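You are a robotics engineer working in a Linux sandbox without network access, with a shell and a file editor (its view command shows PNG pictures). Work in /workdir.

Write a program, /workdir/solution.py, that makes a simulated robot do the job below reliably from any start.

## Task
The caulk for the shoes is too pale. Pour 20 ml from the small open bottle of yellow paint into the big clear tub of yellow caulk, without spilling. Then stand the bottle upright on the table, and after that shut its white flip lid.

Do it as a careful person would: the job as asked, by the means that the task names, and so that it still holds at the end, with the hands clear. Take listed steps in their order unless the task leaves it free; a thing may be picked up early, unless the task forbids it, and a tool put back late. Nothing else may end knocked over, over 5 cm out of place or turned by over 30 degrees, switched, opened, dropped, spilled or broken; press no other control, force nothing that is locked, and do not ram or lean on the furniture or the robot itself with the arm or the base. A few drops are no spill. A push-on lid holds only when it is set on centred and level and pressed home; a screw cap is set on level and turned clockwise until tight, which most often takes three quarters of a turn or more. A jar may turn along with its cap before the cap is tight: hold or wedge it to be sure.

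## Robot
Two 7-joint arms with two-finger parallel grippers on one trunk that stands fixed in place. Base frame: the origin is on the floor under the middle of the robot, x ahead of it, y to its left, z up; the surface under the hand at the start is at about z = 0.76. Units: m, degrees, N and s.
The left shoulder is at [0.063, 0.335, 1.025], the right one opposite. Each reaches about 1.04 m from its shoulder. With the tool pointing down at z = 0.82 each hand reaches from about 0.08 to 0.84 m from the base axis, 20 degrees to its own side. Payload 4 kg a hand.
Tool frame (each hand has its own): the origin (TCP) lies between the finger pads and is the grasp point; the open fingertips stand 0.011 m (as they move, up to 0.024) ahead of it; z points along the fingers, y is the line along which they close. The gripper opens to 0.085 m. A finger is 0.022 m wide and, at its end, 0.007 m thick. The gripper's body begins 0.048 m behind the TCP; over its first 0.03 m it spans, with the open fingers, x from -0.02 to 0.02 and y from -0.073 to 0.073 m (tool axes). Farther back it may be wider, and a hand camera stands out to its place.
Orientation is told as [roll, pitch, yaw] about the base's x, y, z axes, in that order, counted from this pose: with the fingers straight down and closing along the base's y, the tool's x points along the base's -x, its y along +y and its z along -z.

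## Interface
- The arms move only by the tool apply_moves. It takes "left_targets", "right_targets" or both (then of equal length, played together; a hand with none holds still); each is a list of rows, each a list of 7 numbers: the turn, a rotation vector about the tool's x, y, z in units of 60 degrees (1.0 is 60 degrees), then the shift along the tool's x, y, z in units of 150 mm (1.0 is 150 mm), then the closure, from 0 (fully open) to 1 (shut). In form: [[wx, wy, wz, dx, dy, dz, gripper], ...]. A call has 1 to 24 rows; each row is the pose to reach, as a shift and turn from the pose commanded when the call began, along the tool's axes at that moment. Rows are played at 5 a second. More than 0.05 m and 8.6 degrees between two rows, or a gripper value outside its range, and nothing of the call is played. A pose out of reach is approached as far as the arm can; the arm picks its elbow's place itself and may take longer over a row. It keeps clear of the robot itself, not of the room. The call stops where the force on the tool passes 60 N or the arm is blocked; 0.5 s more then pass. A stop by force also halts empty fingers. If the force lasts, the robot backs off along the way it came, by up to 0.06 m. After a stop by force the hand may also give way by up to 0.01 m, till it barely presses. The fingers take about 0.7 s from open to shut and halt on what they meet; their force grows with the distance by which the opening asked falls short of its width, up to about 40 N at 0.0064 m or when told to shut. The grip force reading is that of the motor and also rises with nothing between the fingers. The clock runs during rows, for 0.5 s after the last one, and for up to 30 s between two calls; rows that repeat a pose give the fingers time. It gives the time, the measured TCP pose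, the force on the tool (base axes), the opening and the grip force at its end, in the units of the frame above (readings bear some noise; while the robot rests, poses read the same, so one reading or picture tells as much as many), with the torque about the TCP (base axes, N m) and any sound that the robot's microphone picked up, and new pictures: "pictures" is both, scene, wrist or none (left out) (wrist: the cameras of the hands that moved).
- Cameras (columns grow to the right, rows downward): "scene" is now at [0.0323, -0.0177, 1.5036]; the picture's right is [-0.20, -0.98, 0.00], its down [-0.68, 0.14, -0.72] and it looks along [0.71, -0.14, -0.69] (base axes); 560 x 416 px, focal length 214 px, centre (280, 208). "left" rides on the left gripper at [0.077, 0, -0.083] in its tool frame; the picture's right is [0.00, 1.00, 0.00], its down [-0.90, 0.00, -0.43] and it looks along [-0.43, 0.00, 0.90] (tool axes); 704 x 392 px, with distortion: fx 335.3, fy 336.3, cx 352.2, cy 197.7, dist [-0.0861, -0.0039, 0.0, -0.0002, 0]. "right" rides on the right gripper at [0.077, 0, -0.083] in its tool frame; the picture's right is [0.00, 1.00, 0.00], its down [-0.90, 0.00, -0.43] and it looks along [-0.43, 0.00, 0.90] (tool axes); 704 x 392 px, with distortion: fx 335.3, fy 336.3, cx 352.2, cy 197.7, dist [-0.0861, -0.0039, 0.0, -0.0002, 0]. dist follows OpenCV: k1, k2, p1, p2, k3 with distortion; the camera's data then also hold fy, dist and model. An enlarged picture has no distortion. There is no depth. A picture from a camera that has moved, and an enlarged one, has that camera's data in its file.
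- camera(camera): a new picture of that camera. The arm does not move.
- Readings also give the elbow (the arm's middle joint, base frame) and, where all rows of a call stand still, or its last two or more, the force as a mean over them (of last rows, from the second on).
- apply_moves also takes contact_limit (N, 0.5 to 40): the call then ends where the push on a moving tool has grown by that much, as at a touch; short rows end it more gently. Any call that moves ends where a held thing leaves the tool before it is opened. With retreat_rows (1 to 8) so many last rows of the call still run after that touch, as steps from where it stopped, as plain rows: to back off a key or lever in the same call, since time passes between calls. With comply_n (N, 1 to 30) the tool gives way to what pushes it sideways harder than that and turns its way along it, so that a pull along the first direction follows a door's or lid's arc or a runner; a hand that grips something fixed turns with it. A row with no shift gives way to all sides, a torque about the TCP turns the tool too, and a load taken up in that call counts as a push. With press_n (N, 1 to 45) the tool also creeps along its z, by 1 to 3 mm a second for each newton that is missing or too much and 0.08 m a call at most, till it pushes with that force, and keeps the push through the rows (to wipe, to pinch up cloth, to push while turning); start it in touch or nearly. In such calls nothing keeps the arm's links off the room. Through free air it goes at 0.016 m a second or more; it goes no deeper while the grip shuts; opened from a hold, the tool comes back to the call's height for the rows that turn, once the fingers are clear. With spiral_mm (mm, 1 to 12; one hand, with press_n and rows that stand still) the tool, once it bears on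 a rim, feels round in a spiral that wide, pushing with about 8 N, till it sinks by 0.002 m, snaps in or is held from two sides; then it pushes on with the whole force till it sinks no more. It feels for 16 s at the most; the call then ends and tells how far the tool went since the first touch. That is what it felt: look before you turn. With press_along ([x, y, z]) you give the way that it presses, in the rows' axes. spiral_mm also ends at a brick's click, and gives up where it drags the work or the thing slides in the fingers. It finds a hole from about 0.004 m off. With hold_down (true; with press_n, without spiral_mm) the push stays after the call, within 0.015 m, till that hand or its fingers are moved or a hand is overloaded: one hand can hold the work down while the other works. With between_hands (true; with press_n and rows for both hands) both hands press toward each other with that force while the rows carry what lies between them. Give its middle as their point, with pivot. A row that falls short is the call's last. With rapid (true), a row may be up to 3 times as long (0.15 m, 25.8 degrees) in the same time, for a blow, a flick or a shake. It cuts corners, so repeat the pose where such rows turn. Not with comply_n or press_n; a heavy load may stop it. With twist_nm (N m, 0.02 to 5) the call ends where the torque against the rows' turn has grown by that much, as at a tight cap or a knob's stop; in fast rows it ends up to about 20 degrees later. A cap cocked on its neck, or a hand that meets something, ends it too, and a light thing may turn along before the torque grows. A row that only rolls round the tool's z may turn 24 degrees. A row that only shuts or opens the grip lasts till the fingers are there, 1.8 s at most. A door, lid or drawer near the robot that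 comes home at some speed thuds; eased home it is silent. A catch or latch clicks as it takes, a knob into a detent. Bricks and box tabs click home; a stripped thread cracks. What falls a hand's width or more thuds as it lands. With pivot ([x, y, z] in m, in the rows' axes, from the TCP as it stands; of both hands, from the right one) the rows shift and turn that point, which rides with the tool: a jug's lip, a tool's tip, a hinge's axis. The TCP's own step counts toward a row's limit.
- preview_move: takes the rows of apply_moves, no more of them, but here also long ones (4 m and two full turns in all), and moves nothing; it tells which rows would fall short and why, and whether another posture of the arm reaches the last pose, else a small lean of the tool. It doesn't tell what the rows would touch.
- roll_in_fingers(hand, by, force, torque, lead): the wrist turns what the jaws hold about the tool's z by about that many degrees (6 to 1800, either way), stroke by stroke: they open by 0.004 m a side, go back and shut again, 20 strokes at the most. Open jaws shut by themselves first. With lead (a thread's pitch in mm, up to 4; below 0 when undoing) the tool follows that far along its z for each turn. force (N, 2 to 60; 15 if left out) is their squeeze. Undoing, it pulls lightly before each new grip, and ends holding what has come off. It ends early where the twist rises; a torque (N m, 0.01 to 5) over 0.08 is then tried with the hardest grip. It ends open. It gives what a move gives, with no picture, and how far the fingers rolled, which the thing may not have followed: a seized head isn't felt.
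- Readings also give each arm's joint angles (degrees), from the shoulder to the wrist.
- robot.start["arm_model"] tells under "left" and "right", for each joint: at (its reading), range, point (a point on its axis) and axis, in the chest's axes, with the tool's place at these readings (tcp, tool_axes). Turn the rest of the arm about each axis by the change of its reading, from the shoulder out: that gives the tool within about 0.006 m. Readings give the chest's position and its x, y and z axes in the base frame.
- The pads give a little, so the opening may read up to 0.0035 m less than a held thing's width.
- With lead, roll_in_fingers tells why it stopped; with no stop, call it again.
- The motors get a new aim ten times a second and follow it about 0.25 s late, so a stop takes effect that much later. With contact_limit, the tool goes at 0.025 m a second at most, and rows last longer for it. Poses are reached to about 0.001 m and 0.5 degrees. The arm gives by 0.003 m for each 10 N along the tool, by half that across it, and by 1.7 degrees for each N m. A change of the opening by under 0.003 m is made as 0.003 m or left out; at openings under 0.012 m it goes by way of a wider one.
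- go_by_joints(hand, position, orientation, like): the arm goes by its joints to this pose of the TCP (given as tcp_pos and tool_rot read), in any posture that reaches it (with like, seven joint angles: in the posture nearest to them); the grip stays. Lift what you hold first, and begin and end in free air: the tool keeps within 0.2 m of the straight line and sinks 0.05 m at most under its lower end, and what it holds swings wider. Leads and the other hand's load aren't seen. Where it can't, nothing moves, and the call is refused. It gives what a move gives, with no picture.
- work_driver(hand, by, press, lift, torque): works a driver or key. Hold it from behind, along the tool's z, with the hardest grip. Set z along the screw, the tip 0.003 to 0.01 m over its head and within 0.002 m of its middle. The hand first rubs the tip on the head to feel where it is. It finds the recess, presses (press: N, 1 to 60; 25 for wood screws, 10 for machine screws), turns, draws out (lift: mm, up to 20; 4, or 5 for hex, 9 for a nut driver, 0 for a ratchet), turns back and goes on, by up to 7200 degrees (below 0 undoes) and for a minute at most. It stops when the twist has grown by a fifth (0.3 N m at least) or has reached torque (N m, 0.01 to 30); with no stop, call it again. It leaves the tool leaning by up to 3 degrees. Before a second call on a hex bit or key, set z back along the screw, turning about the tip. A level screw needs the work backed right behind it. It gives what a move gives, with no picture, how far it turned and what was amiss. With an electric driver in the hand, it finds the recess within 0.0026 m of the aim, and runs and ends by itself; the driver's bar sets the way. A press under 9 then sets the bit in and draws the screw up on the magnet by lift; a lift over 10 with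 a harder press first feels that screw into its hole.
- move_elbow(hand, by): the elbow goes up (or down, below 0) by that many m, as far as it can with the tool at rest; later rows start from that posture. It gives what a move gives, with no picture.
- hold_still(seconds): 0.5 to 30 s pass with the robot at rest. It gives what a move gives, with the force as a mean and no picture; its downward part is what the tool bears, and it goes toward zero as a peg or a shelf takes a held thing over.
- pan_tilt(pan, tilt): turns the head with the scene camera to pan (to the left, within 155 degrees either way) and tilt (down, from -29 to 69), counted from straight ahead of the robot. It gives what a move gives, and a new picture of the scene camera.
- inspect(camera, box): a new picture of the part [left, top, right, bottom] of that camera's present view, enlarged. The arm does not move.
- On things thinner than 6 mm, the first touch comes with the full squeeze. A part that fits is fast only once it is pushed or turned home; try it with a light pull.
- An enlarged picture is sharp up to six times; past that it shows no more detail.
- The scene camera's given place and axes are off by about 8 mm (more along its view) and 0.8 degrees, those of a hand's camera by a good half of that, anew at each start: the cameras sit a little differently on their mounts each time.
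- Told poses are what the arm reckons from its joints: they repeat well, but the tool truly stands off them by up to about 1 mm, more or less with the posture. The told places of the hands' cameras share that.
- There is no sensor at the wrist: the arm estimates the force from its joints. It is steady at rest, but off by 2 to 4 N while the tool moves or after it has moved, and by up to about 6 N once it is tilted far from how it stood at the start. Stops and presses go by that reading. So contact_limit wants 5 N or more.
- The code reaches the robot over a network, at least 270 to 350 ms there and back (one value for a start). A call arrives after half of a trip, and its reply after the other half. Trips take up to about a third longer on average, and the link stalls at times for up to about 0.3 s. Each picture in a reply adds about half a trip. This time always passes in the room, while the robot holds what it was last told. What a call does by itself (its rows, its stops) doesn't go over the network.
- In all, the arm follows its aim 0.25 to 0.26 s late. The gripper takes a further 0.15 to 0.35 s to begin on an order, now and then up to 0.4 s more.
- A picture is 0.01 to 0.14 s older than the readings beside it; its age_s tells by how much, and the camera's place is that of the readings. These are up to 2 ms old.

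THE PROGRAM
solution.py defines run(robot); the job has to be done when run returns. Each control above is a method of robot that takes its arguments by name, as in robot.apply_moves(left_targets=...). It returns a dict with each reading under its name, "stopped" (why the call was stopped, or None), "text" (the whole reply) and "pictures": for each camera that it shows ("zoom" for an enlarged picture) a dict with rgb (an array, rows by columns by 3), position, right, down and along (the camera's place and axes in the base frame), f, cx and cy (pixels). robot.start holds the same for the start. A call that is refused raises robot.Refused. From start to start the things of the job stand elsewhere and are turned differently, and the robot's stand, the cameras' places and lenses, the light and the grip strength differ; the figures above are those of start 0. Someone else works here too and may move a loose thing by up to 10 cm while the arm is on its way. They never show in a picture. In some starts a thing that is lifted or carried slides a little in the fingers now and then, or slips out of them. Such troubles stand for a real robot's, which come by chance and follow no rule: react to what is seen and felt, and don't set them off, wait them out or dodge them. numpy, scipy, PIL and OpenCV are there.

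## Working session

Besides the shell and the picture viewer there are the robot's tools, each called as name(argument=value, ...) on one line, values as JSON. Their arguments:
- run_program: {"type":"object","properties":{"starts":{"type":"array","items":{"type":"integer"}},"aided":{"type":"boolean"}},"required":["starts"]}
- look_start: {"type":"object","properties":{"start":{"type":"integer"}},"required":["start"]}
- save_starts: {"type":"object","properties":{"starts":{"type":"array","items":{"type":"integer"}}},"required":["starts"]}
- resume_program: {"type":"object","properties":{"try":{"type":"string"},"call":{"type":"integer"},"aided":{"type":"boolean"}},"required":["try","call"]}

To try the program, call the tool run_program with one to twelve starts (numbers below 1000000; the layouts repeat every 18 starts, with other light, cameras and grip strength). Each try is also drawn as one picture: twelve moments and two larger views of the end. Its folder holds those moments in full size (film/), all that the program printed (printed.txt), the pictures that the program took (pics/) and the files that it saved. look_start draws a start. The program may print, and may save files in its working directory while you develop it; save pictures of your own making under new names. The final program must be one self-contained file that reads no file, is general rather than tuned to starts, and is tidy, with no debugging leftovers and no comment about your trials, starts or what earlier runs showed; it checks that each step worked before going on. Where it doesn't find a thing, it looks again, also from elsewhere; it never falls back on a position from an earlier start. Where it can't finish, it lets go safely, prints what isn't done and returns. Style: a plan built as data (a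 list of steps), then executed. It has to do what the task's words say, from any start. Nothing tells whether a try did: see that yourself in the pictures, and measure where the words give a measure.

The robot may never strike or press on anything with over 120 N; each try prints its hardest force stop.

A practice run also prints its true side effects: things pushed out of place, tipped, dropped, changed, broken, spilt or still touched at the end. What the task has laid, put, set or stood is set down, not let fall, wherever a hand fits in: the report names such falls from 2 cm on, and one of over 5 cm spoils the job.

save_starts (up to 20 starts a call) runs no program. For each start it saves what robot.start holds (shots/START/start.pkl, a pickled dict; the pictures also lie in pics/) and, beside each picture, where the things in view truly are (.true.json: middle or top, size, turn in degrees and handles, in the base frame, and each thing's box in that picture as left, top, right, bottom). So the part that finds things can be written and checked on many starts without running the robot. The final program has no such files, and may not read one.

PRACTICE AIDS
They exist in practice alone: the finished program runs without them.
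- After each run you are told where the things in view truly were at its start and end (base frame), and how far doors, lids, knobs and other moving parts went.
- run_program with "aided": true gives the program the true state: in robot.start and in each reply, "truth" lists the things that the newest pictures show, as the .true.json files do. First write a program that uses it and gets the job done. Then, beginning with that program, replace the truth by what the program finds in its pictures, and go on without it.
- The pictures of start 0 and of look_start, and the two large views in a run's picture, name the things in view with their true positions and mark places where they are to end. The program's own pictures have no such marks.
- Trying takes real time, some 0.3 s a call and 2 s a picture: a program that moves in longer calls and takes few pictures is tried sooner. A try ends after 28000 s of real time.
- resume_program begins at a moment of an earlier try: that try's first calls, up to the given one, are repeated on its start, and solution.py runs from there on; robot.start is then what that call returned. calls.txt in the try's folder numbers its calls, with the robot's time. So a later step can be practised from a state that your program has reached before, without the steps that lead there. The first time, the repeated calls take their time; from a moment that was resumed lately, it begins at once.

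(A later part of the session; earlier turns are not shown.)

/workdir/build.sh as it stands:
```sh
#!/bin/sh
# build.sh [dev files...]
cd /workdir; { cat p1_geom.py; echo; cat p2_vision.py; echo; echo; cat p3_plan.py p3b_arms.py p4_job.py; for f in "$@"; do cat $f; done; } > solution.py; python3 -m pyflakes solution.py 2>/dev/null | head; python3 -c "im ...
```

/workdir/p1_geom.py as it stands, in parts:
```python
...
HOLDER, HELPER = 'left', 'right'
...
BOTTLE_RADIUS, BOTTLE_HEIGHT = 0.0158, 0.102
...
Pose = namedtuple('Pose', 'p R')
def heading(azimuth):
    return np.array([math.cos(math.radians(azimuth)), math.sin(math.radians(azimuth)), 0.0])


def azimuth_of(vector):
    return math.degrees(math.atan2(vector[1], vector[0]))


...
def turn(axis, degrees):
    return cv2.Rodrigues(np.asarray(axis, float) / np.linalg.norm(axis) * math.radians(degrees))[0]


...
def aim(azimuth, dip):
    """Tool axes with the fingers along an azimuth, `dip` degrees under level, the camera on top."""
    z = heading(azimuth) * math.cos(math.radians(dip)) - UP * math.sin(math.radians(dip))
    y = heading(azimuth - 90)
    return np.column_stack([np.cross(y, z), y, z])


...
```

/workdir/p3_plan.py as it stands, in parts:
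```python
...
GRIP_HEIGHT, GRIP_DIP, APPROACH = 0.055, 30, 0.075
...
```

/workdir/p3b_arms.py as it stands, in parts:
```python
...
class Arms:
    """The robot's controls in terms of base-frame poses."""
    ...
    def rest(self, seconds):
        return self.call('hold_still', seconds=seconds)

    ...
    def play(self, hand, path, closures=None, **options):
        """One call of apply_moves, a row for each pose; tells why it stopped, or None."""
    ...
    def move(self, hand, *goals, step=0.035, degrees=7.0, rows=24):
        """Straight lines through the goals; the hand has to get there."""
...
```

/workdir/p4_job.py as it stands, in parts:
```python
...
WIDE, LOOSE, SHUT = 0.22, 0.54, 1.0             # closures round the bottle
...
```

```bash
cd /workdir && cat p4_job.py
```

```text
# ---------------------------------------------------------------- the job

WANTED_ML, NEAR_ENOUGH_ML, MOST_POURS = 20.0, 2.0, 4
NEWTONS_PER_ML = 0.01177
SAFE_TILT = 55                                  # no paint runs out up to this tilt
WORK_SPOT, WORK_RADIUS = (0.55, 0.12), 0.17     # where both arms reach the bottle with ease
HINGE_AZIMUTH, HINGE_LEEWAY = -140, 52          # where the hinge has to point for the helper to get under the lid
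WIDE, LOOSE, SHUT = 0.22, 0.54, 1.0             # closures round the bottle

# Where the hands look from (hand, place, azimuth, dip) and the head's tilt: a first round, and a second if need be.
SURVEYS = [
    ([(HELPER, (0.50, -0.27, 1.10), 55, 35),
      (HOLDER, (0.64, 0.40, 1.10), -78, 32),
      (HOLDER, (0.50, 0.27, 1.10), -55, 35)], 50),
    ([(HELPER, (0.55, -0.15, 1.18), 30, 50),
      (HOLDER, (0.72, 0.20, 1.15), -75, 45),
      (HOLDER, (0.42, 0.22, 1.20), -25, 50)], 60),
]
GRIP_AZIMUTHS = (-70, -85, -55, -100, -40, -115, -25, -130, -10, 5)
POUR_AZIMUTHS = (-90, -105, -75, -120, -135)
WATCH_AZIMUTHS = (70, 50, 90, 30)
PUSH_DIPS = (55, 45, 65)

# The ml that one dip gives, by the bottle's weight (N) and the steepest tilt of the dip (degrees).
DIP_TILTS = (91, 94, 97, 100, 103, 106, 109, 112, 115, 118)
DIP_ML = {
    0.3: (0.0, 0.1, 0.4, 1.0, 1.9, 3.0, 4.1, 5.0, 5.9, 6.6),
    0.4: (0.1, 0.7, 1.8, 3.6, 5.9, 8.1, 10.1, 11.8, 13.1, 14.1),
    0.5: (1.0, 2.5, 4.8, 7.9, 11.2, 14.4, 17.1, 19.2, 20.8, 22.1),
    0.6: (3.4, 6.1, 9.5, 13.4, 17.4, 21.2, 24.3, 26.7, 28.6, 30.0),
    0.7: (7.5, 11.2, 15.4, 19.8, 24.2, 28.3, 31.6, 34.2, 36.3, 37.8),
}


def tilt_for(wanted, weight):
    amounts = [np.interp(weight, list(DIP_ML), column) for column in zip(*DIP_ML.values())]
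    return np.interp(wanted, amounts, DIP_TILTS)


def steadying_azimuths(bottle):
    """The holder's azimuths for shutting the lid, first those that leave the hinge's side to the helper."""
    return sorted(GRIP_AZIMUTHS[:4], key=lambda azimuth: abs(wrap(azimuth - azimuth_of(bottle.R[:, 0]) - 55)))


def pour_path(grip, tub, held, azimuth):
    tipping = [pouring_pose(tub, held, azimuth, tilt) for tilt in (0, SAFE_TILT, DIP_TILTS[-1])]
    return [grip, at_height(grip, CARRY_Z), *tipping]


class Job:
    """What is known of the things, and the steps of the job."""

    def __init__(self, robot):
        self.arms = Arms(robot)
        self.clutter = Clutter()
        self.map([View(picture) for picture in robot.start['pictures'].values()])
        self.tub = self.bottle = None
        self.around = None      # the azimuth from which the holder's fingers are round the bottle
        self.held = None        # the bottle's frame in the holder's, while it is gripped and seen
        self.first_held = self.first_seen = self.last_seen = None
        self.first_weight = self.weight = None
        self.pours, self.lid_looks = 0, []
        self.found = self.hinge_seen = self.stood = self.lid_pushed = self.lid_shut = self.clear = False

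    # ---- looking

    def map(self, views):
        for view in views:
            self.clutter.add(view, self.arms.balls(HOLDER, HELPER))

    def room(self, *others, **options):
        """The obstacles: the clutter, the tub and the given points."""
        return Room(self.clutter.points(), tub_points(self.tub), *others, **options)

    def room_of(self, hand):
        return self.room(skin(*self.arms.balls(HELPER if hand == HOLDER else HOLDER)))

    def hinge(self):
        return azimuth_of(self.bottle.R[:, 0])

    def sight(self, leeway=30):
        """Measures the standing bottle with the holder's camera; gives the view and the bottle as it has it.

        From close up that includes the hinge's side, sought within `leeway` degrees of the last one.
        """
        for _ in range(2):
            view = self.arms.look(HOLDER)
            seen = None if self.around is None else find_top(view, self.bottle, UP, leeway)
            if is_standing(seen):
                self.hinge_seen |= leeway == 180
            else:
                seen = find_standing(view, self.bottle)
            if seen is not None:
                self.bottle = onto_table(view, seen)
                if self.around is not None and abs(compose(invert(self.arms.pose(HOLDER)), self.bottle).p[1]) > 0.022:
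                    raise Trouble('the bottle does not stand between the fingers')
                return view, seen
        raise Trouble('the bottle does not stand where it was seen before')

    def watch_tub(self, leeway):
        """Measures the tub with the helper's camera; it has to stand within `leeway` of its last place."""
        tub = find_tub([self.arms.look(HELPER)], self.tub.p)
        if tub is None or np.linalg.norm(tub.p - self.tub.p) > leeway:
            raise Trouble('the tub does not stand where it was seen before')
        return tub

    # ---- planning

    def rate_pour(self, room, bottle, grip_azimuth):
        """The ease of pouring after a grip from this azimuth, and the posture to come in with."""
        grip = grip_pose(bottle, grip_azimuth)
        held = compose(invert(grip), bottle)
        if room.hand_gap(way_in(grip)) <= 0:
            return -1.0, None
        score, _, posture = best_of(POUR_AZIMUTHS, lambda azimuth: best_posture(
            self.arms.kinematics[HOLDER], room, way_in(grip)[:2] + pour_path(grip, self.tub, held, azimuth)), 0.4)
        return score, posture

    def rate_stroke(self, bottle, grip, dip):
        """The ease of swinging the lid with the helper at this dip beside the holder's grip, and the posture for it."""
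        room = self.room(skin(*hand_balls(grip, 2 * BOTTLE_RADIUS)), opening=0)
        return best_posture(self.arms.kinematics[HELPER], room, lid_stroke(bottle, dip), True)

    def rate_shutting(self, room, bottle, grip_azimuth):
        """The ease of shutting the lid with the holder at this azimuth, and the posture to come in with."""
        grip = grip_pose(bottle, grip_azimuth)
        holding, posture = best_posture(self.arms.kinematics[HOLDER], room, way_in(grip))
        if holding <= 0:
            return -1.0, None
        return min(holding, best_of(PUSH_DIPS, lambda dip: self.rate_stroke(bottle, grip, dip), 0.3)[0]), posture

    def rate_place(self, room, bottle, leeway):
        """The ease of the work that is left with the bottle standing so, its hinge off by up to `leeway` degrees."""
        if (math.dist(bottle.p[:2], WORK_SPOT) > WORK_RADIUS or room.bottle_gap([bottle]) < 0.02
                or abs(wrap(azimuth_of(bottle.R[:, 0]) - HINGE_AZIMUTH)) > HINGE_LEEWAY - leeway):
            return -1.0
        worst = 1.0
        for turned in (Pose(bottle.p, turn(UP, off) @ bottle.R) for off in {-leeway, leeway}):
            if worst > 0.1:
                rate = partial(self.rate_shutting, room, turned)
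                worst = min(worst, best_of(steadying_azimuths(turned), rate, 0.3)[0])
        if worst > 0.1 and not self.has_poured():
            worst = min(worst, best_of(GRIP_AZIMUTHS[:2], partial(self.rate_pour, room, bottle), 0.3)[0])
        return worst

    def choose_place(self):
        """The frame, on bare table, at which the rest of the work is easy and that is soonest reached."""
        room = self.room()
        spots = [spot for spot in table_grid(0.04).reshape(-1, 3)
                 if math.dist(spot[:2], WORK_SPOT) < WORK_RADIUS - 0.02 and self.clutter.is_bare(spot)]

        def effort(place):
            return (math.dist(place.p[:2], WORK_SPOT) + 0.3 * np.linalg.norm(place.p - self.bottle.p)
                    + 0.001 * np.linalg.norm(turn_between(self.bottle.R, place.R)))

        places = [standing(spot, HINGE_AZIMUTH + off) for spot in spots for off in (-30, -15, 0, 15, 30)]
        return pick(sorted(places, key=effort), lambda place: (self.rate_place(room, place, 18), None),
                    'work on the bottle', good=0.3, least=0.1)[0]

    # ---- handling the bottle

    def come_round(self, azimuth, posture):
        """Brings the holder's open fingers round the bottle, looking at it on the way and from there."""
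        self.leave()
        self.arms.travel(HOLDER, way_in(grip_pose(self.bottle, azimuth))[0], posture)
        self.arms.set_fingers(HOLDER, WIDE)
        for above in (0.055, 0):
            self.arms.move(HOLDER, shifted(way_in(grip_pose(self.bottle, azimuth))[1], UP * above))
            self.sight()
        self.around = azimuth
        self.arms.move(HOLDER, *way_in(grip_pose(self.bottle, azimuth))[1:], step=0.015)
        self.sight(30 if self.lid_pushed else 180)

    def come_round_to_pour(self):
        if self.around is None:
            rate = partial(self.rate_pour, self.room_of(HOLDER), self.bottle)
            self.come_round(*pick(GRIP_AZIMUTHS[:4], rate, 'pour', good=0.35))

    def check_opening(self):
        if not 0.028 < self.arms.opening(HOLDER) < 0.036:
            raise Trouble('the fingers did not close on the body of the bottle')

    def grasp(self):
        """Centres the fingers on the bottle, shuts them and notes how it sits between them."""
        self.arms.move(HOLDER, grip_pose(self.bottle, self.around))
        self.arms.set_fingers(HOLDER, SHUT)
        self.check_opening()
        view, seen = self.sight()
        tool = self.arms.pose(HOLDER)
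        self.bottle = shifted(self.bottle, tool.R[:, 1] * ((tool.p - self.bottle.p) @ tool.R[:, 1]))
        self.held = self.first_held = compose(invert(tool), self.bottle)
        self.first_seen = self.last_seen = compose(invert(tool), find_top(view, seen, tool.R[:, 1], 24) or seen)

    def check_grip(self):
        """Follows a little sliding of the bottle in the fingers; more than that is trouble."""
        tool = self.arms.pose(HOLDER)
        seen = find_top(self.arms.look(HOLDER), compose(tool, self.last_seen), tool.R[:, 1], 24)
        if seen is None or self.arms.opening(HOLDER) < 0.0285:
            self.held = None
            raise Trouble('the bottle slipped')
        self.last_seen = compose(invert(tool), seen)
        self.held = compose(compose(self.last_seen, invert(self.first_seen)), self.first_held)
        change = compose(invert(self.first_held), self.held)
        if lean_of(change) > 18 or np.linalg.norm(placed(change, UP * GRIP_HEIGHT) - UP * GRIP_HEIGHT) > 0.018:
            raise Trouble('the bottle slid in the fingers')
        if compose(tool, self.held).p[2] < TABLE_Z + 0.004:
            raise Trouble('the bottle slid down to the table')

    def carry(self, *goals):
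        """Carries the bottle through the goals, checking the grip at each, and more often as it rises."""
        for goal in goals:
            while goal.p[2] > self.arms.aimed[HOLDER].p[2] + 0.03 and self.arms.aimed[HOLDER].p[2] < 0.9:
                self.arms.move(HOLDER, shifted(self.arms.aimed[HOLDER], UP * 0.02), step=0.01)
                self.check_grip()
            self.arms.move(HOLDER, goal, step=0.02, degrees=6)
            self.check_grip()

    def set_down(self):
        """Lowers the bottle until the table bears it, and loosens the fingers.

        The hand first rights the bottle, by 10 degrees at most, as the camera judges a larger lean poorly.
        """
        start = self.arms.aimed[HOLDER]
        end = at_height(start, TABLE_Z + GRIP_HEIGHT)
        near = start
        if self.held is not None:
            bottle = compose(start, self.held)
            self.bottle = standing(placed(bottle, UP * GRIP_HEIGHT), azimuth_of(bottle.R[:, 0]))
            upright = compose(self.bottle, invert(self.held))
            end = through([at_height(start, upright.p[2]), upright], 1.0, 10)[0]
            start = at_height(end, max(start.p[2], end.p[2] + 0.008))
            near = shifted(end, UP * 0.008)
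            self.arms.move(HOLDER, start)
        path = through([start, near], 0.005, 5) + through([near, shifted(end, -0.006 * UP)], 0.0015, 5)
        for first in range(0, len(path), 24):
            if self.arms.play(HOLDER, path[first:first + 24], contact_limit=7):
                break
        self.held = None
        self.arms.play(HOLDER, [self.arms.aimed[HOLDER]] * 3, [0.59, LOOSE, LOOSE])
        self.arms.set_fingers(HOLDER, WIDE)

    def leave(self):
        """Draws the holder's open fingers back from the bottle."""
        if self.around is not None:
            self.arms.set_fingers(HOLDER, WIDE)
            tool = self.arms.aimed[HOLDER]
            level = shifted(tool, -0.025 * heading(azimuth_of(tool.R[:, 2])))
            self.around = None
            self.arms.move(HOLDER, level, backed_off(level, APPROACH - 0.02), step=0.015)

    def recover(self):
        """Sets down what is held, takes both hands up and has the things sought anew."""
        arms, self.found = self.arms, False
        if arms.pose(HELPER).p[2] < TRAVEL_Z - 0.01:
            arms.move(HELPER, at_height(arms.aimed[HELPER], TRAVEL_Z))
        arms.set_fingers(HELPER, 0.0)
        if arms.closure[HOLDER] == SHUT and arms.opening(HOLDER) > 0.002:
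            tool = arms.aimed[HOLDER]
            if tool.p[2] > TABLE_Z + GRIP_HEIGHT + 0.03 and math.dist(tool.p[:2], self.bottle.p[:2]) > 0.02:
                home = grip_pose(self.bottle, self.around)
                arms.move(HOLDER, *(at_height(pose, CARRY_Z + 0.06) for pose in (tool, home)), step=0.02, degrees=6)
            self.set_down()
        if arms.closure[HOLDER] != SHUT:
            self.leave()
        self.around = self.held = None
        arms.move(HOLDER, at_height(arms.aimed[HOLDER], TRAVEL_Z))
        arms.set_fingers(HOLDER, 0.0)

    # ---- the steps

    def survey(self):
        arms = self.arms
        for looks, tilt in SURVEYS:
            views = []
            for hand, place, azimuth, dip in looks:
                goal = Pose(np.array(place), aim(azimuth, dip))
                posture = best_posture(arms.kinematics[hand], Room([-UP]), [goal], True)[1]
                if posture is not None:
                    arms.travel(hand, goal, posture)
                views.append(arms.look(hand))
                self.map(views[-1:])
            views.append(View(arms.call('pan_tilt', pan=0, tilt=tilt)['pictures']['scene']))
            self.map(views[-1:])
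            tub, foot = find_tub(views, spot_tub(views)), spot_bottle(views)
            if tub is not None and foot is not None:
                self.tub, self.bottle, self.found = tub, standing(foot, self.hinge() if self.hinge_seen else 0), True
                self.clutter.forget(np.vstack([tub_points(tub), foot]))
                return
        raise Trouble('did not find the tub' if tub is None else 'did not find the bottle standing on the table')

    def see_lid(self):
        """One close look at the bottle, each time from another side."""
        room = self.room_of(HOLDER)
        azimuth, posture = pick(sorted(GRIP_AZIMUTHS, key=self.lid_looks.count), lambda azimuth: best_posture(
            self.arms.kinematics[HOLDER], room, way_in(grip_pose(self.bottle, azimuth))), 'see the lid', good=0.6)
        self.lid_looks.append(azimuth)
        self.come_round(azimuth, posture)
        self.leave()

    def is_in_place(self):
        return self.lid_shut or self.rate_place(self.room(), self.bottle, 0 if self.first_weight else 10) > 0.1

    def bring(self):
        """One carry to a good place, which also turns the bottle as far toward it as the arm can."""
        kinematics, room, goal = self.arms.kinematics[HOLDER], self.room_of(HOLDER), self.choose_place()
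        firsts, lasts = ([azimuth for azimuth in GRIP_AZIMUTHS
                          if best_posture(kinematics, room, way_in(grip_pose(bottle, azimuth)))[0] > 0.15]
                         for bottle in (self.bottle, goal))

        def rate(option):
            start, end = grip_pose(self.bottle, option[0]), grip_pose(goal, option[1])
            held = compose(invert(start), self.bottle)
            for way in ways_across(start, end):
                gap = room.bottle_gap([compose(pose, held) for pose in through(way, 0.02, 15)])
                if gap > min(0.02, room.bottle_gap([self.bottle]) - 0.005):
                    score, posture = best_posture(kinematics, room, way_in(start) + way + way_in(end)[::-1])
                    if score > 0.15:
                        return score, (way, posture)
            return -1.0, None

        def turn_left_over(option):
            return max(8, abs(wrap(self.hinge() + option[1] - option[0] - azimuth_of(goal.R[:, 0]))))

        options = sorted(itertools.product(firsts, lasts), key=turn_left_over)
        (azimuth, _), (way, posture) = pick(options, rate, 'carry the bottle to a clear spot', good=0.3)
        self.come_round(azimuth, posture)
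        self.grasp()
        self.carry(shifted(self.arms.aimed[HOLDER], UP * 0.012), *through(way, 0.06, 40))
        self.set_down()
        self.leave()
        self.sight()

    def feel_weight(self, grip):
        """Takes the bottle just off the table and lets go: the change of the force (x, y, z) as its weight leaves."""
        arms = self.arms
        arms.play(HOLDER, [grip, grip, shifted(grip, UP * 0.0025)], [LOOSE, SHUT, SHUT])
        self.check_opening()
        loaded = np.array(arms.rest(0.5)[f'{HOLDER}_mean force'])
        arms.set_fingers(HOLDER, LOOSE)
        return arms.rest(0.5)[f'{HOLDER}_mean force'] - loaded

    def weigh(self):
        """The mean of many readings, without those that stray or that a jolt of the arm has spoilt."""
        self.come_round_to_pour()
        readings = []
        for _ in range(4):
            grip = grip_pose(self.bottle, self.around)
            self.arms.move(HOLDER, grip)
            readings += [self.feel_weight(grip) for _ in range(8)]
            self.sight()
            usual = np.median(readings, axis=0)[2]
            good = [z for x, y, z in readings if math.hypot(x, y) < 0.15 and abs(z - usual) < 0.08]
            if len(good) >= 13:
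                self.weight = float(np.mean(good))
                self.first_weight = self.first_weight if self.pours else self.weight
                return
        raise Trouble('the readings of the weight do not agree')

    def poured(self):
        return (self.first_weight - self.weight) / NEWTONS_PER_ML

    def has_poured(self):
        return self.pours >= MOST_POURS or (self.weight is not None and self.poured() > WANTED_ML - NEAR_ENOUGH_ML)

    def dip(self, azimuth):
        """Tips the bottle over the tub for a fixed time and rights it again."""
        tilt = tilt_for(WANTED_ML - self.poured(), self.weight)
        upright, safe, steep = (pouring_pose(self.tub, self.held, azimuth, angle) for angle in (0, SAFE_TILT, tilt))
        down = [pouring_pose(self.tub, self.held, azimuth, angle) for angle in np.linspace(SAFE_TILT, tilt, 9)]
        self.arms.move(HOLDER, safe)
        self.pours, self.weight = self.pours + 1, None
        self.arms.play(HOLDER, down[1:] + [steep] + down[-2::-1])
        self.arms.move(HOLDER, safe, upright, degrees=8, rows=8)

    def pour(self):
        arms = self.arms
        room = self.room_of(HELPER)
        azimuth, posture = pick(WATCH_AZIMUTHS, lambda azimuth: best_posture(
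            arms.kinematics[HELPER], room, [watching_pose(self.tub, azimuth)], True), 'watch the tub')
        arms.travel(HELPER, watching_pose(self.tub, azimuth), posture)
        self.tub = self.watch_tub(0.06)
        self.come_round_to_pour()
        self.grasp()
        grip, room = arms.aimed[HOLDER], self.room_of(HOLDER)

        def rate(azimuth):
            path = through(pour_path(grip, self.tub, self.held, azimuth), 0.04, 10)
            return ease(arms.kinematics[HOLDER], room, path, arms.joints(HOLDER))

        azimuth, _ = pick(POUR_AZIMUTHS, rate, 'pour', good=0.45, least=0.05)
        self.carry(at_height(grip, CARRY_Z))
        self.carry(pouring_pose(self.tub, self.held, azimuth, 0))
        self.watch_tub(0.015)
        self.dip(azimuth)
        self.check_grip()
        arms.move(HOLDER, at_height(grip, CARRY_Z), step=0.025, rows=10)
        self.carry(shifted(grip, UP * 0.05))
        self.set_down()
        self.sight()

    def stand(self):
        """Takes the hand away and sees that the bottle stands by itself."""
        self.leave()
        self.arms.rest(1.0)
        self.sight()
        self.stood = True

    def press_lid(self, above):
        """Presses the nearly shut lid down with the helper's finger; tells whether it got as low as a shut lid."""
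        arms, bottom = self.arms, shifted(above, -0.013 * UP)
        for _ in range(3):
            arms.play(HELPER, through([arms.aimed[HELPER], bottom], 0.001, 5), contact_limit=6)
            if above.p[2] - arms.pose(HELPER).p[2] > 0.0075:
                return True
        return False

    def shut_lid(self):
        """The holder steadies the standing bottle while the helper swings the lid over, and lets go for the press."""
        arms = self.arms
        rate = partial(self.rate_shutting, self.room_of(HOLDER), self.bottle)
        self.come_round(*pick(steadying_azimuths(self.bottle), rate, 'steady the bottle', good=0.3, least=0))
        self.grasp()
        rate = partial(self.rate_stroke, self.bottle, arms.aimed[HOLDER])
        dip, posture = pick(PUSH_DIPS, rate, 'swing the lid', good=0.3, least=0)
        stroke = lid_stroke(self.bottle, dip)
        arms.travel(HELPER, stroke[0], posture)
        arms.set_fingers(HELPER, SHUT)
        arms.move(HELPER, *stroke[1:3], step=0.02)
        arms.heard, self.lid_pushed = '', True
        arms.move(HELPER, *stroke[3:], step=0.004)
        arms.set_fingers(HOLDER, LOOSE)
        arms.rest(2.0)
        pressed = self.press_lid(stroke[-1])
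        arms.move(HELPER, shifted(stroke[-1], UP * 0.02), step=0.008)
        arms.move(HELPER, stroke[1], stroke[0])
        arms.set_fingers(HELPER, 0.0)
        nozzle = placed(compose(arms.pose(HOLDER), self.last_seen), PAINT_SPOT + ring(0.002, 0.002, 0, 8))
        if 'click' not in arms.heard and (not pressed or nozzle_signs(arms.look(HOLDER), nozzle).max() > 0.2):
            raise Trouble('the lid did not click shut')
        self.lid_shut = True

    def clear_hands(self):
        if self.around is not None:
            self.leave()
            self.sight()
        self.arms.move(HOLDER, at_height(self.arms.aimed[HOLDER], TRAVEL_Z))
        self.clear = True


Step = namedtuple('Step', 'goal action is_done asked', defaults=[False])

# The first step that is not done is taken next, so a step comes round again when its result is lost.
PLAN = [
    Step('find the tub and the bottle', Job.survey, lambda job: job.found),
    Step('see on which side the lid hangs', Job.see_lid, lambda job: job.hinge_seen),
    Step('bring the bottle to a clear spot', Job.bring, Job.is_in_place),
    Step('weigh the bottle', Job.weigh, lambda job: job.weight is not None),
    Step('pour 20 ml into the tub', Job.pour, Job.has_poured, asked=True),
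    Step('stand the bottle upright on the table', Job.stand, lambda job: job.stood, asked=True),
    Step('shut the lid', Job.shut_lid, lambda job: job.lid_shut, asked=True),
    Step('clear the hands', Job.clear_hands, lambda job: job.clear),
]
MOST_STEPS, MOST_TROUBLES = 80, 16


def report(job):
    if job.pours:
        print('The amount poured is not known.' if job.weight is None else f'Poured {job.poured():.1f} ml, by weight.')
    undone = [step.goal for step in PLAN if step.asked and not step.is_done(job)]
    if job.has_poured() and (job.weight is None or abs(job.poured() - WANTED_ML) > 2 * NEAR_ENOUGH_ML):
        undone.insert(0, 'get the amount right')
    print(f'Not done: {"; ".join(undone)}.' if undone else 'The bottle stands upright with its lid shut.')


def run(robot):
    job, troubles = Job(robot), 0
    for _ in range(MOST_STEPS):
        step = next((step for step in PLAN if not step.is_done(job)), None)
        if step is None or troubles == MOST_TROUBLES:
            break
        try:
            step.action(job)
        except Trouble as trouble:
            troubles += 1
            print(f'Could not {step.goal} yet: {trouble}.')
            with contextlib.suppress(Trouble):
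                job.recover()
    else:
        with contextlib.suppress(Trouble):
            job.recover()
    report(job)
```

resume_program(try="036_start9083", call=184)

```text
start 9083: the program ran to its end; ended at 322 s after 8 calls; force stops 0; side effects: paint yellow is still touched; picture: runs/037_start9083/film.png
truly, at the start (base frame, m): paint bottle middle [0.763, 0.01, 0.811], turned 39.0 degrees; ice cream tub middle [0.449, -0.146, 0.828], turned -180.0 degrees; craft table top [0.76, -0.075, 0.76], turned -90.0 degrees; flip lid middle [0.747, 0.03, 0.872], turned to 128.0 degrees (shut 0.0, open 150.0); gun trigger middle [0.693, 0.265, 0.779], turned to -0.0 degrees (shut 0.0, open 42.0); release tab middle [0.693, 0.339, 0.789], turned to -0.0 degrees (shut 0.0, open 10.0)
truly, at the end (base frame, m): paint bottle middle [0.4, -0.152, 0.985], turned 119.0 degrees; ice cream tub middle [0.449, -0.146, 0.828], turned -180.0 degrees; craft table top [0.76, -0.075, 0.76], turned -90.0 degrees; flip lid middle [0.379, -0.141, 1.048], turned to 128.3 degrees (shut 0.0, open 150.0); plastic spatula middle [0.67, -0.283, 0.764], turned 27.0 degrees
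truly, parts that move: flip lid turns from 0 (shut) to 150 (open) degrees: 128 at the start, 128 to 128.3 on the way, 128.3 at the end; gun trigger turns from 0 (shut) to 42 (open) degrees: -0 at the start, -0 to -0 on the way, -0 at the end; release tab turns from 0 (shut) to 10 (open) degrees: -0 at the start, -0 to -0 on the way, -0 at the end; shoe strap turns from -58 (shut) to 70 (open) degrees: -58 at the start, -58 to -58 on the way, -58 at the end; plunger rod slides from 0 (shut) to 200 (open) mm: 107.2 at the start, 107.2 to 107.2 on the way, 107.2 at the end
```

```bash
cd /workdir && cp final_036.py solution.py && ls runs/037_start9083/pics && cat runs/037_start9083/calls.txt | tail -12 && cat mont.py && ls runs/036_start9083/pics | tail -30 && sed -n 175,200p runs/036_start9083/calls.txt
```

```text
219_left.json
219_left.png
220_zoom.json
220_zoom.png
223_left.json
223_left.png
224_zoom.json
224_zoom.png
226_left.json
226_left.png
227_zoom.json
227_zoom.png
181 307.9 s camera
182 308.4 s camera
183 311.1 s apply_moves
184 315.4 s apply_moves
185 315.7 s camera
186 316.3 s inspect
187 318.1 s apply_moves
188 318.4 s camera
189 319.0 s inspect
190 320.8 s apply_moves
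191 321.1 s camera
192 321.7 s inspect
import sys
from PIL import Image, ImageDraw
out,cols,scale=sys.argv[1],int(sys.argv[2]),float(sys.argv[3])
ims=[Image.open(f).convert('RGB') for f in sys.argv[4:]]
w=int(max(i.width for i in ims)*scale);h=int(max(i.height for i in ims)*scale)
W=Image.new('RGB',(w*cols,h*((len(ims)+cols-1)//cols)))
for k,i in enumerate(ims):
    i=i.resize((int(i.width*scale),int(i.height*scale)),Image.LANCZOS)
    ImageDraw.Draw(i).text((3,3),'/'.join(sys.argv[4+k].split('/')[-3::2]),fill=(255,0,0))
    W.paste(i,(w*(k%cols),h*(k//cols)))
W.save(out)
212_right.json
212_right.png
213_right.json
213_right.png
214_right.json
214_right.png
219_left.json
219_left.png
222_left.json
222_left.png
228_left.json
228_left.png
264_left.json
264_left.png
265_left.json
265_left.png
302_left.json
302_left.png
306_left.json
306_left.png
311_left.json
311_left.png
313_left.json
313_left.png
315_left.json
315_left.png
319_left.json
319_left.png
334_left.json
334_left.png
175 298.4 s camera
176 300.9 s apply_moves
177 301.3 s camera
178 305.6 s apply_moves
179 306.0 s camera
180 307.2 s camera
181 307.8 s camera
182 308.3 s camera
183 311.0 s apply_moves
184 315.2 s apply_moves
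185 317.8 s apply_moves
186 318.2 s camera
187 322.6 s apply_moves
188 324.8 s apply_moves
189 325.1 s camera
190 327.0 s apply_moves
191 331.6 s apply_moves
192 333.9 s apply_moves
193 335.5 s apply_moves
194 335.9 s camera
195 338.8 s apply_moves
196 341.2 s apply_moves
197 342.6 s hold_still
198 344.1 s apply_moves
199 345.4 s hold_still
200 347.3 s apply_moves
```

```bash
cd /workdir && P=runs/037_start9083/pics; python3 mont.py /tmp/m.png 2 0.9 $P/219_left.png $P/220_zoom.png $P/223_left.png $P/224_zoom.png $P/226_left.png $P/227_zoom.png; grep -n "def pouring_pose" -A22 p3_plan.py
```

```text
146:def pouring_pose(tub, held, azimuth, tilt):
147-    """The tool's pose with the cap over the tub's middle and the bottle tipped to the hand's left."""
148-    facing = azimuth_of(held.R.T[:, 2])
149-    bottle = Pose(np.zeros(3), turn(heading(azimuth), -tilt) @ turn(UP, azimuth - facing))
150-    tool = compose(bottle, invert(held))
151-    cap = bottle.R[:, 2] * BOTTLE_HEIGHT
152-    return at_height(shifted(tool, tub.p - cap - 0.008 * heading(azimuth + 90)), CARRY_Z)
153-
154-
155-def watching_pose(tub, azimuth):
156-    """A pose from which the helper's camera looks steeply down into the tub."""
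157-    return Pose(tub.p + UP * 0.36 - 0.17 * heading(azimuth), aim(azimuth, 45))
158-
159-
```

View /tmp/m.png

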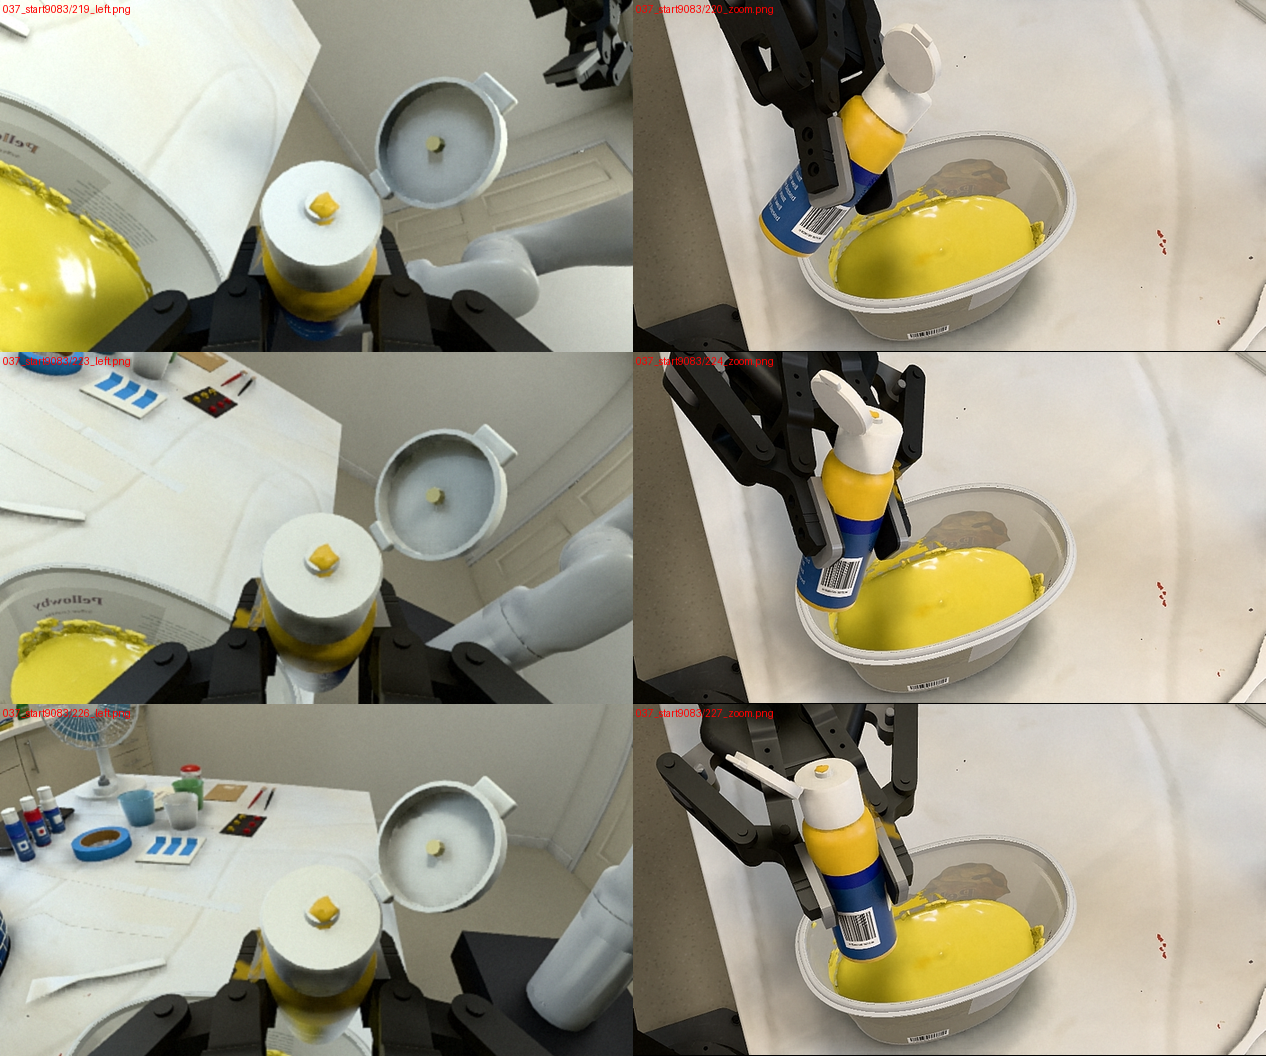

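```bash
cd /workdir && cat > dev_drip.py <<'EOF'


def run(robot):
    arms = Arms(robot); arms.closure[HOLDER] = SHUT
    tool = arms.aimed[HOLDER]
    axis = heading(azimuth_of(tool.R[:, 2]))
    def shots():
        robot.camera(camera='left'); robot.inspect(camera='right', box=[260, 30, 460, 230])
    arms.rest(5.0)
    shots()
    for _ in range(2):
        arms.move(HOLDER, Pose(arms.aimed[HOLDER].p, turn(axis, 27) @ arms.aimed[HOLDER].R), degrees=8); shots()
EOF
./build.sh dev_drip.py
```

```text
(no output)
```

resume_program(try="036_start9083", call=184)

```text
start 9083: the program ran to its end; ended at 328 s after 9 calls; force stops 0; side effects: paint yellow is still touched; picture: runs/038_start9083/film.png
truly, at the start (base frame, m): paint bottle middle [0.763, 0.01, 0.811], turned 39.0 degrees; ice cream tub middle [0.449, -0.146, 0.828], turned -180.0 degrees; craft table top [0.76, -0.075, 0.76], turned -90.0 degrees; flip lid middle [0.747, 0.03, 0.872], turned to 128.0 degrees (shut 0.0, open 150.0); gun trigger middle [0.693, 0.265, 0.779], turned to -0.0 degrees (shut 0.0, open 42.0); release tab middle [0.693, 0.339, 0.789], turned to -0.0 degrees (shut 0.0, open 10.0)
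truly, at the end (base frame, m): paint bottle middle [0.4, -0.151, 0.985], turned 119.0 degrees; ice cream tub middle [0.449, -0.146, 0.828], turned -180.0 degrees; craft table top [0.76, -0.075, 0.76], turned -90.0 degrees; flip lid middle [0.379, -0.14, 1.048], turned to 128.3 degrees (shut 0.0, open 150.0); plastic spatula middle [0.67, -0.283, 0.764], turned 27.0 degrees
truly, parts that move: flip lid turns from 0 (shut) to 150 (open) degrees: 128 at the start, 128 to 128.3 on the way, 128.3 at the end; gun trigger turns from 0 (shut) to 42 (open) degrees: -0 at the start, -0 to -0 on the way, -0 at the end; release tab turns from 0 (shut) to 10 (open) degrees: -0 at the start, -0 to -0 on the way, -0 at the end
```

```bash
cd /workdir && cp final_036.py solution.py; P=runs/038_start9083/pics; python3 mont.py /tmp/m.png 2 0.9 $(ls $P/*.png)
```

```text
(no output)
```

View /tmp/m.png

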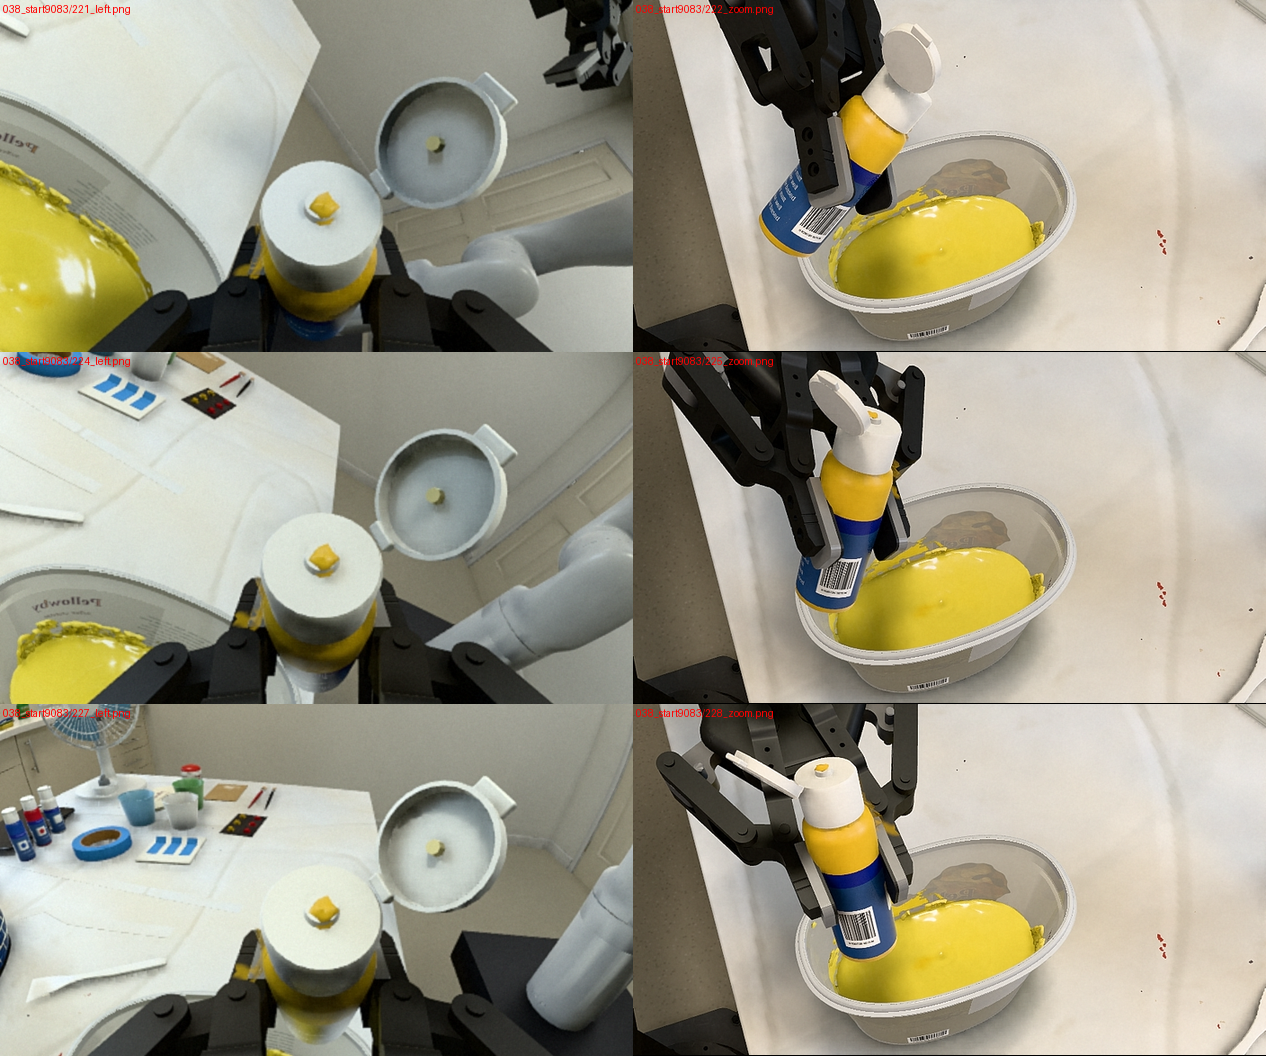

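```bash
cd /workdir && cat runs/036_start9083/printed.txt; sed -n 1,40p p3_plan.py | grep -n "HEIGHT\|CARRY" ; grep -n "^BOTTLE\|^GRIP_HEIGHT\|CARRY_Z =" p*.py; cat p3b_arms.py
```

```text
Poured 19.5 ml, by weight.
The bottle stands upright with its lid shut.
3:GRIP_HEIGHT, GRIP_DIP, APPROACH = 0.055, 30, 0.075
4:CARRY_Z, TRAVEL_Z = 0.99, 1.08
40:    wall = [rim * (0.8 + 0.2 * share) + UP * TUB_HEIGHT * share for share in np.linspace(0.1, 1, 10)]
p1_geom.py:22:BOTTLE_RADIUS, BOTTLE_HEIGHT = 0.0158, 0.102
p3_plan.py:3:GRIP_HEIGHT, GRIP_DIP, APPROACH = 0.055, 30, 0.075
plan_lib.py:19:BOTTLE_RADIUS, CAP_RADIUS, BOTTLE_HEIGHT = 0.0165, 0.0138, 0.102
plan_lib.py:142:GRIP_HEIGHT = 0.055
# ---------------------------------------------------------------- moving

class Arms:
    """The robot's controls in terms of base-frame poses."""

    def __init__(self, robot):
        self.robot = robot
        self.state = robot.start
        self.kinematics = {hand: Kinematics(robot.start, hand) for hand in (HOLDER, HELPER)}
        self.aimed = {hand: self.pose(hand) for hand in (HOLDER, HELPER)}
        self.closure = {hand: 0.0 for hand in (HOLDER, HELPER)}
        self.heard = ''

    def pose(self, hand):
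        tilt = Rotation.from_euler('xyz', self.state[f'{hand}_tool_rot'], degrees=True).as_matrix()
        return Pose(np.array(self.state[f'{hand}_tcp_pos']), tilt @ FINGERS_DOWN)

    def joints(self, hand):
        return np.radians(self.state[f'{hand}_joint angles'])

    def opening(self, hand):
        return self.state[f'{hand}_gripper_width']

    def balls(self, *hands):
        """Balls over these arms as they stand: (centres, radii)."""
        balls = [arm_balls(*self.kinematics[hand].forward(self.joints(hand))[:2], self.opening(hand)) for hand in hands]
        return np.vstack([centres for centres, _ in balls]), np.concatenate([radii for _, radii in balls])

    def call(self, control, **arguments):
        """Runs a control that gives readings; a refusal comes back as a stop."""
        try:
            self.state = getattr(self.robot, control)(**arguments)
        except self.robot.Refused as refusal:
            self.state = dict(self.robot.hold_still(seconds=0.5), stopped=f'refused: {refusal}')
        self.heard += ' '.join(line for line in self.state['text'].splitlines() if line.startswith('heard'))
        return self.state

    def rest(self, seconds):
        return self.call('hold_still', seconds=seconds)

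    def is_at(self, hand, pose, distance, degrees):
        now = self.pose(hand)
        return np.linalg.norm(now.p - pose.p) < distance and np.linalg.norm(turn_between(now.R, pose.R)) < degrees

    def play(self, hand, path, closures=None, **options):
        """One call of apply_moves, a row for each pose; tells why it stopped, or None."""
        origin = invert(self.aimed[hand])
        closures = closures or [self.closure[hand]] * len(path)
        rows = []
        for pose, closure in zip(path, closures):
            change = compose(origin, pose)
            row = np.concatenate([turn_between(np.eye(3), change.R) / 60, change.p / 0.15, [closure]])
            rows.append(np.round(row, 6).tolist())
        stopped = self.call('apply_moves', **{f'{hand}_targets': rows}, **options)['stopped']
        self.closure[hand] = closures[-1]
        arrived = not stopped and self.is_at(hand, path[-1], 0.004, 1.5)
        self.aimed[hand] = path[-1] if arrived else self.pose(hand)
        return stopped

    def move(self, hand, *goals, step=0.035, degrees=7.0, rows=24):
        """Straight lines through the goals; the hand has to get there."""
        for _ in range(3):
            path = through([self.aimed[hand], *goals], step, degrees)
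            for first in range(0, len(path), rows):
                part = path[first:first + rows]
                stopped = self.play(hand, part)
                if stopped or not self.is_at(hand, part[-1], 0.012, 3.0):
                    raise Trouble(f'the {hand} arm did not get through: {stopped or "it fell short"}')
            if self.is_at(hand, goals[-1], 0.004, 1.5):
                return
            goals = goals[-1:]

    def set_fingers(self, hand, closure):
        self.play(hand, [self.aimed[hand]], [closure])

    def travel(self, hand, goal, posture):
        """Up to free air, then by the joints to a goal there."""
        if self.pose(hand).p[2] < TRAVEL_Z - 0.01:
            self.move(hand, at_height(self.aimed[hand], TRAVEL_Z))
        orientation = Rotation.from_matrix(goal.R @ FINGERS_DOWN).as_euler('xyz', degrees=True)
        stopped = self.call('go_by_joints', hand=hand, position=goal.p.tolist(), orientation=orientation.tolist(),
                            like=np.degrees(posture).tolist())['stopped']
        arrived = not stopped and self.is_at(hand, goal, 0.004, 1.5)
        self.aimed[hand] = goal if arrived else self.pose(hand)
        if not arrived:
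            self.move(hand, goal)

    def look(self, camera):
        """A view from a camera; where much of it is burnt out, the best exposed of a few."""
        def burnt(picture):
            return (picture['rgb'].max(axis=2) >= BURNT_OUT).mean()

        pictures = []
        while len(pictures) < 4 and all(burnt(picture) > 0.15 for picture in pictures):
            pictures.append(self.robot.camera(camera=camera)['pictures'][camera])
        return View(min(pictures, key=burnt))
```

```bash
cd /workdir && cat > dev_drip.py <<'EOF'


def run(robot):
    arms = Arms(robot); arms.closure[HOLDER] = SHUT
    tool = arms.aimed[HOLDER]
    az = azimuth_of(tool.R[:, 2])
    # the azimuth of the axis of tipping: the tool's z leans by the grip's dip
    best = min(np.arange(-180, 180, 0.5), key=lambda a: abs((turn(heading(a), 55) @ tool.R)[2, 1]) + np.linalg.norm((turn(heading(a), 55) @ tool.R)[:, 2] - aim(a, 30)[:, 2]))
    print('azimuth', best)
    axis, side, d = heading(best), heading(best + 90), BOTTLE_HEIGHT - GRIP_HEIGHT
    def at(t):
        return Pose(tool.p - side * d * (math.sin(math.radians(t)) - math.sin(math.radians(55))), turn(axis, 55 - t) @ tool.R)
    def shots():
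        robot.camera(camera='left'); robot.inspect(camera='right', box=[260, 30, 460, 230])
    down = [at(t) for t in np.linspace(55, 107, 9)]
    arms.play(HOLDER, down[1:] + [down[-1]] + down[-2:3:-1])
    shots()
    arms.rest(2.0); shots()
    arms.move(HOLDER, at(55)); arms.rest(3.0); shots()
    arms.move(HOLDER, at(0), degrees=8); shots()
EOF
./build.sh dev_drip.py
```

```text
(no output)
```

resume_program(try="036_start9083", call=183)

```text
start 9083: the program ran to its end; ended at 330 s after 13 calls; force stops 0; side effects: paint yellow is still touched; picture: runs/039_start9083/film.png
truly, at the start (base frame, m): paint bottle middle [0.763, 0.01, 0.811], turned 39.0 degrees; ice cream tub middle [0.449, -0.146, 0.828], turned -180.0 degrees; craft table top [0.76, -0.075, 0.76], turned -90.0 degrees; flip lid middle [0.747, 0.03, 0.872], turned to 128.0 degrees (shut 0.0, open 150.0); gun trigger middle [0.693, 0.265, 0.779], turned to -0.0 degrees (shut 0.0, open 42.0); release tab middle [0.693, 0.339, 0.789], turned to -0.0 degrees (shut 0.0, open 10.0)
truly, at the end (base frame, m): paint bottle middle [0.437, -0.139, 0.985], turned 128.0 degrees; ice cream tub middle [0.449, -0.146, 0.828], turned -180.0 degrees; craft table top [0.76, -0.075, 0.76], turned -90.0 degrees; flip lid middle [0.417, -0.154, 1.047], turned to 128.3 degrees (shut 0.0, open 150.0); plastic spatula middle [0.67, -0.283, 0.764], turned 27.0 degrees; shoe strap middle [0.845, -0.246, 0.892], turned to -58.0 degrees (shut -58.0, open 70.0); caulked platform shoe middle [0.841, -0.237, 0.866], turned -66.0 degrees
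truly, parts that move: flip lid turns from 0 (shut) to 150 (open) degrees: 128 at the start, 128 to 128.3 on the way, 128.3 at the end; gun trigger turns from 0 (shut) to 42 (open) degrees: -0 at the start, -0 to -0 on the way, -0 at the end; release tab turns from 0 (shut) to 10 (open) degrees: -0 at the start, -0 to -0 on the way, -0 at the end; shoe strap turns from -58 (shut) to 70 (open) degrees: -58 at the start, -58 to -58 on the way, -58 at the end; plunger rod slides from 0 (shut) to 200 (open) mm: 107.2 at the start, 107.2 to 107.2 on the way, 107.2 at the end
azimuth -73.5
```

```bash
cd /workdir && cp final_036.py solution.py; P=runs/039_start9083/pics; python3 mont.py /tmp/m.png 2 0.8 $(ls $P/*.png); tail -14 runs/039_start9083/calls.txt
```

```text
183 311.1 s apply_moves
184 314.6 s apply_moves
185 314.9 s camera
186 315.5 s inspect
187 318.5 s hold_still
188 318.9 s camera
189 319.4 s inspect
190 321.2 s apply_moves
191 325.0 s hold_still
192 325.4 s camera
193 325.9 s inspect
194 328.5 s apply_moves
195 328.8 s camera
196 329.4 s inspect
```

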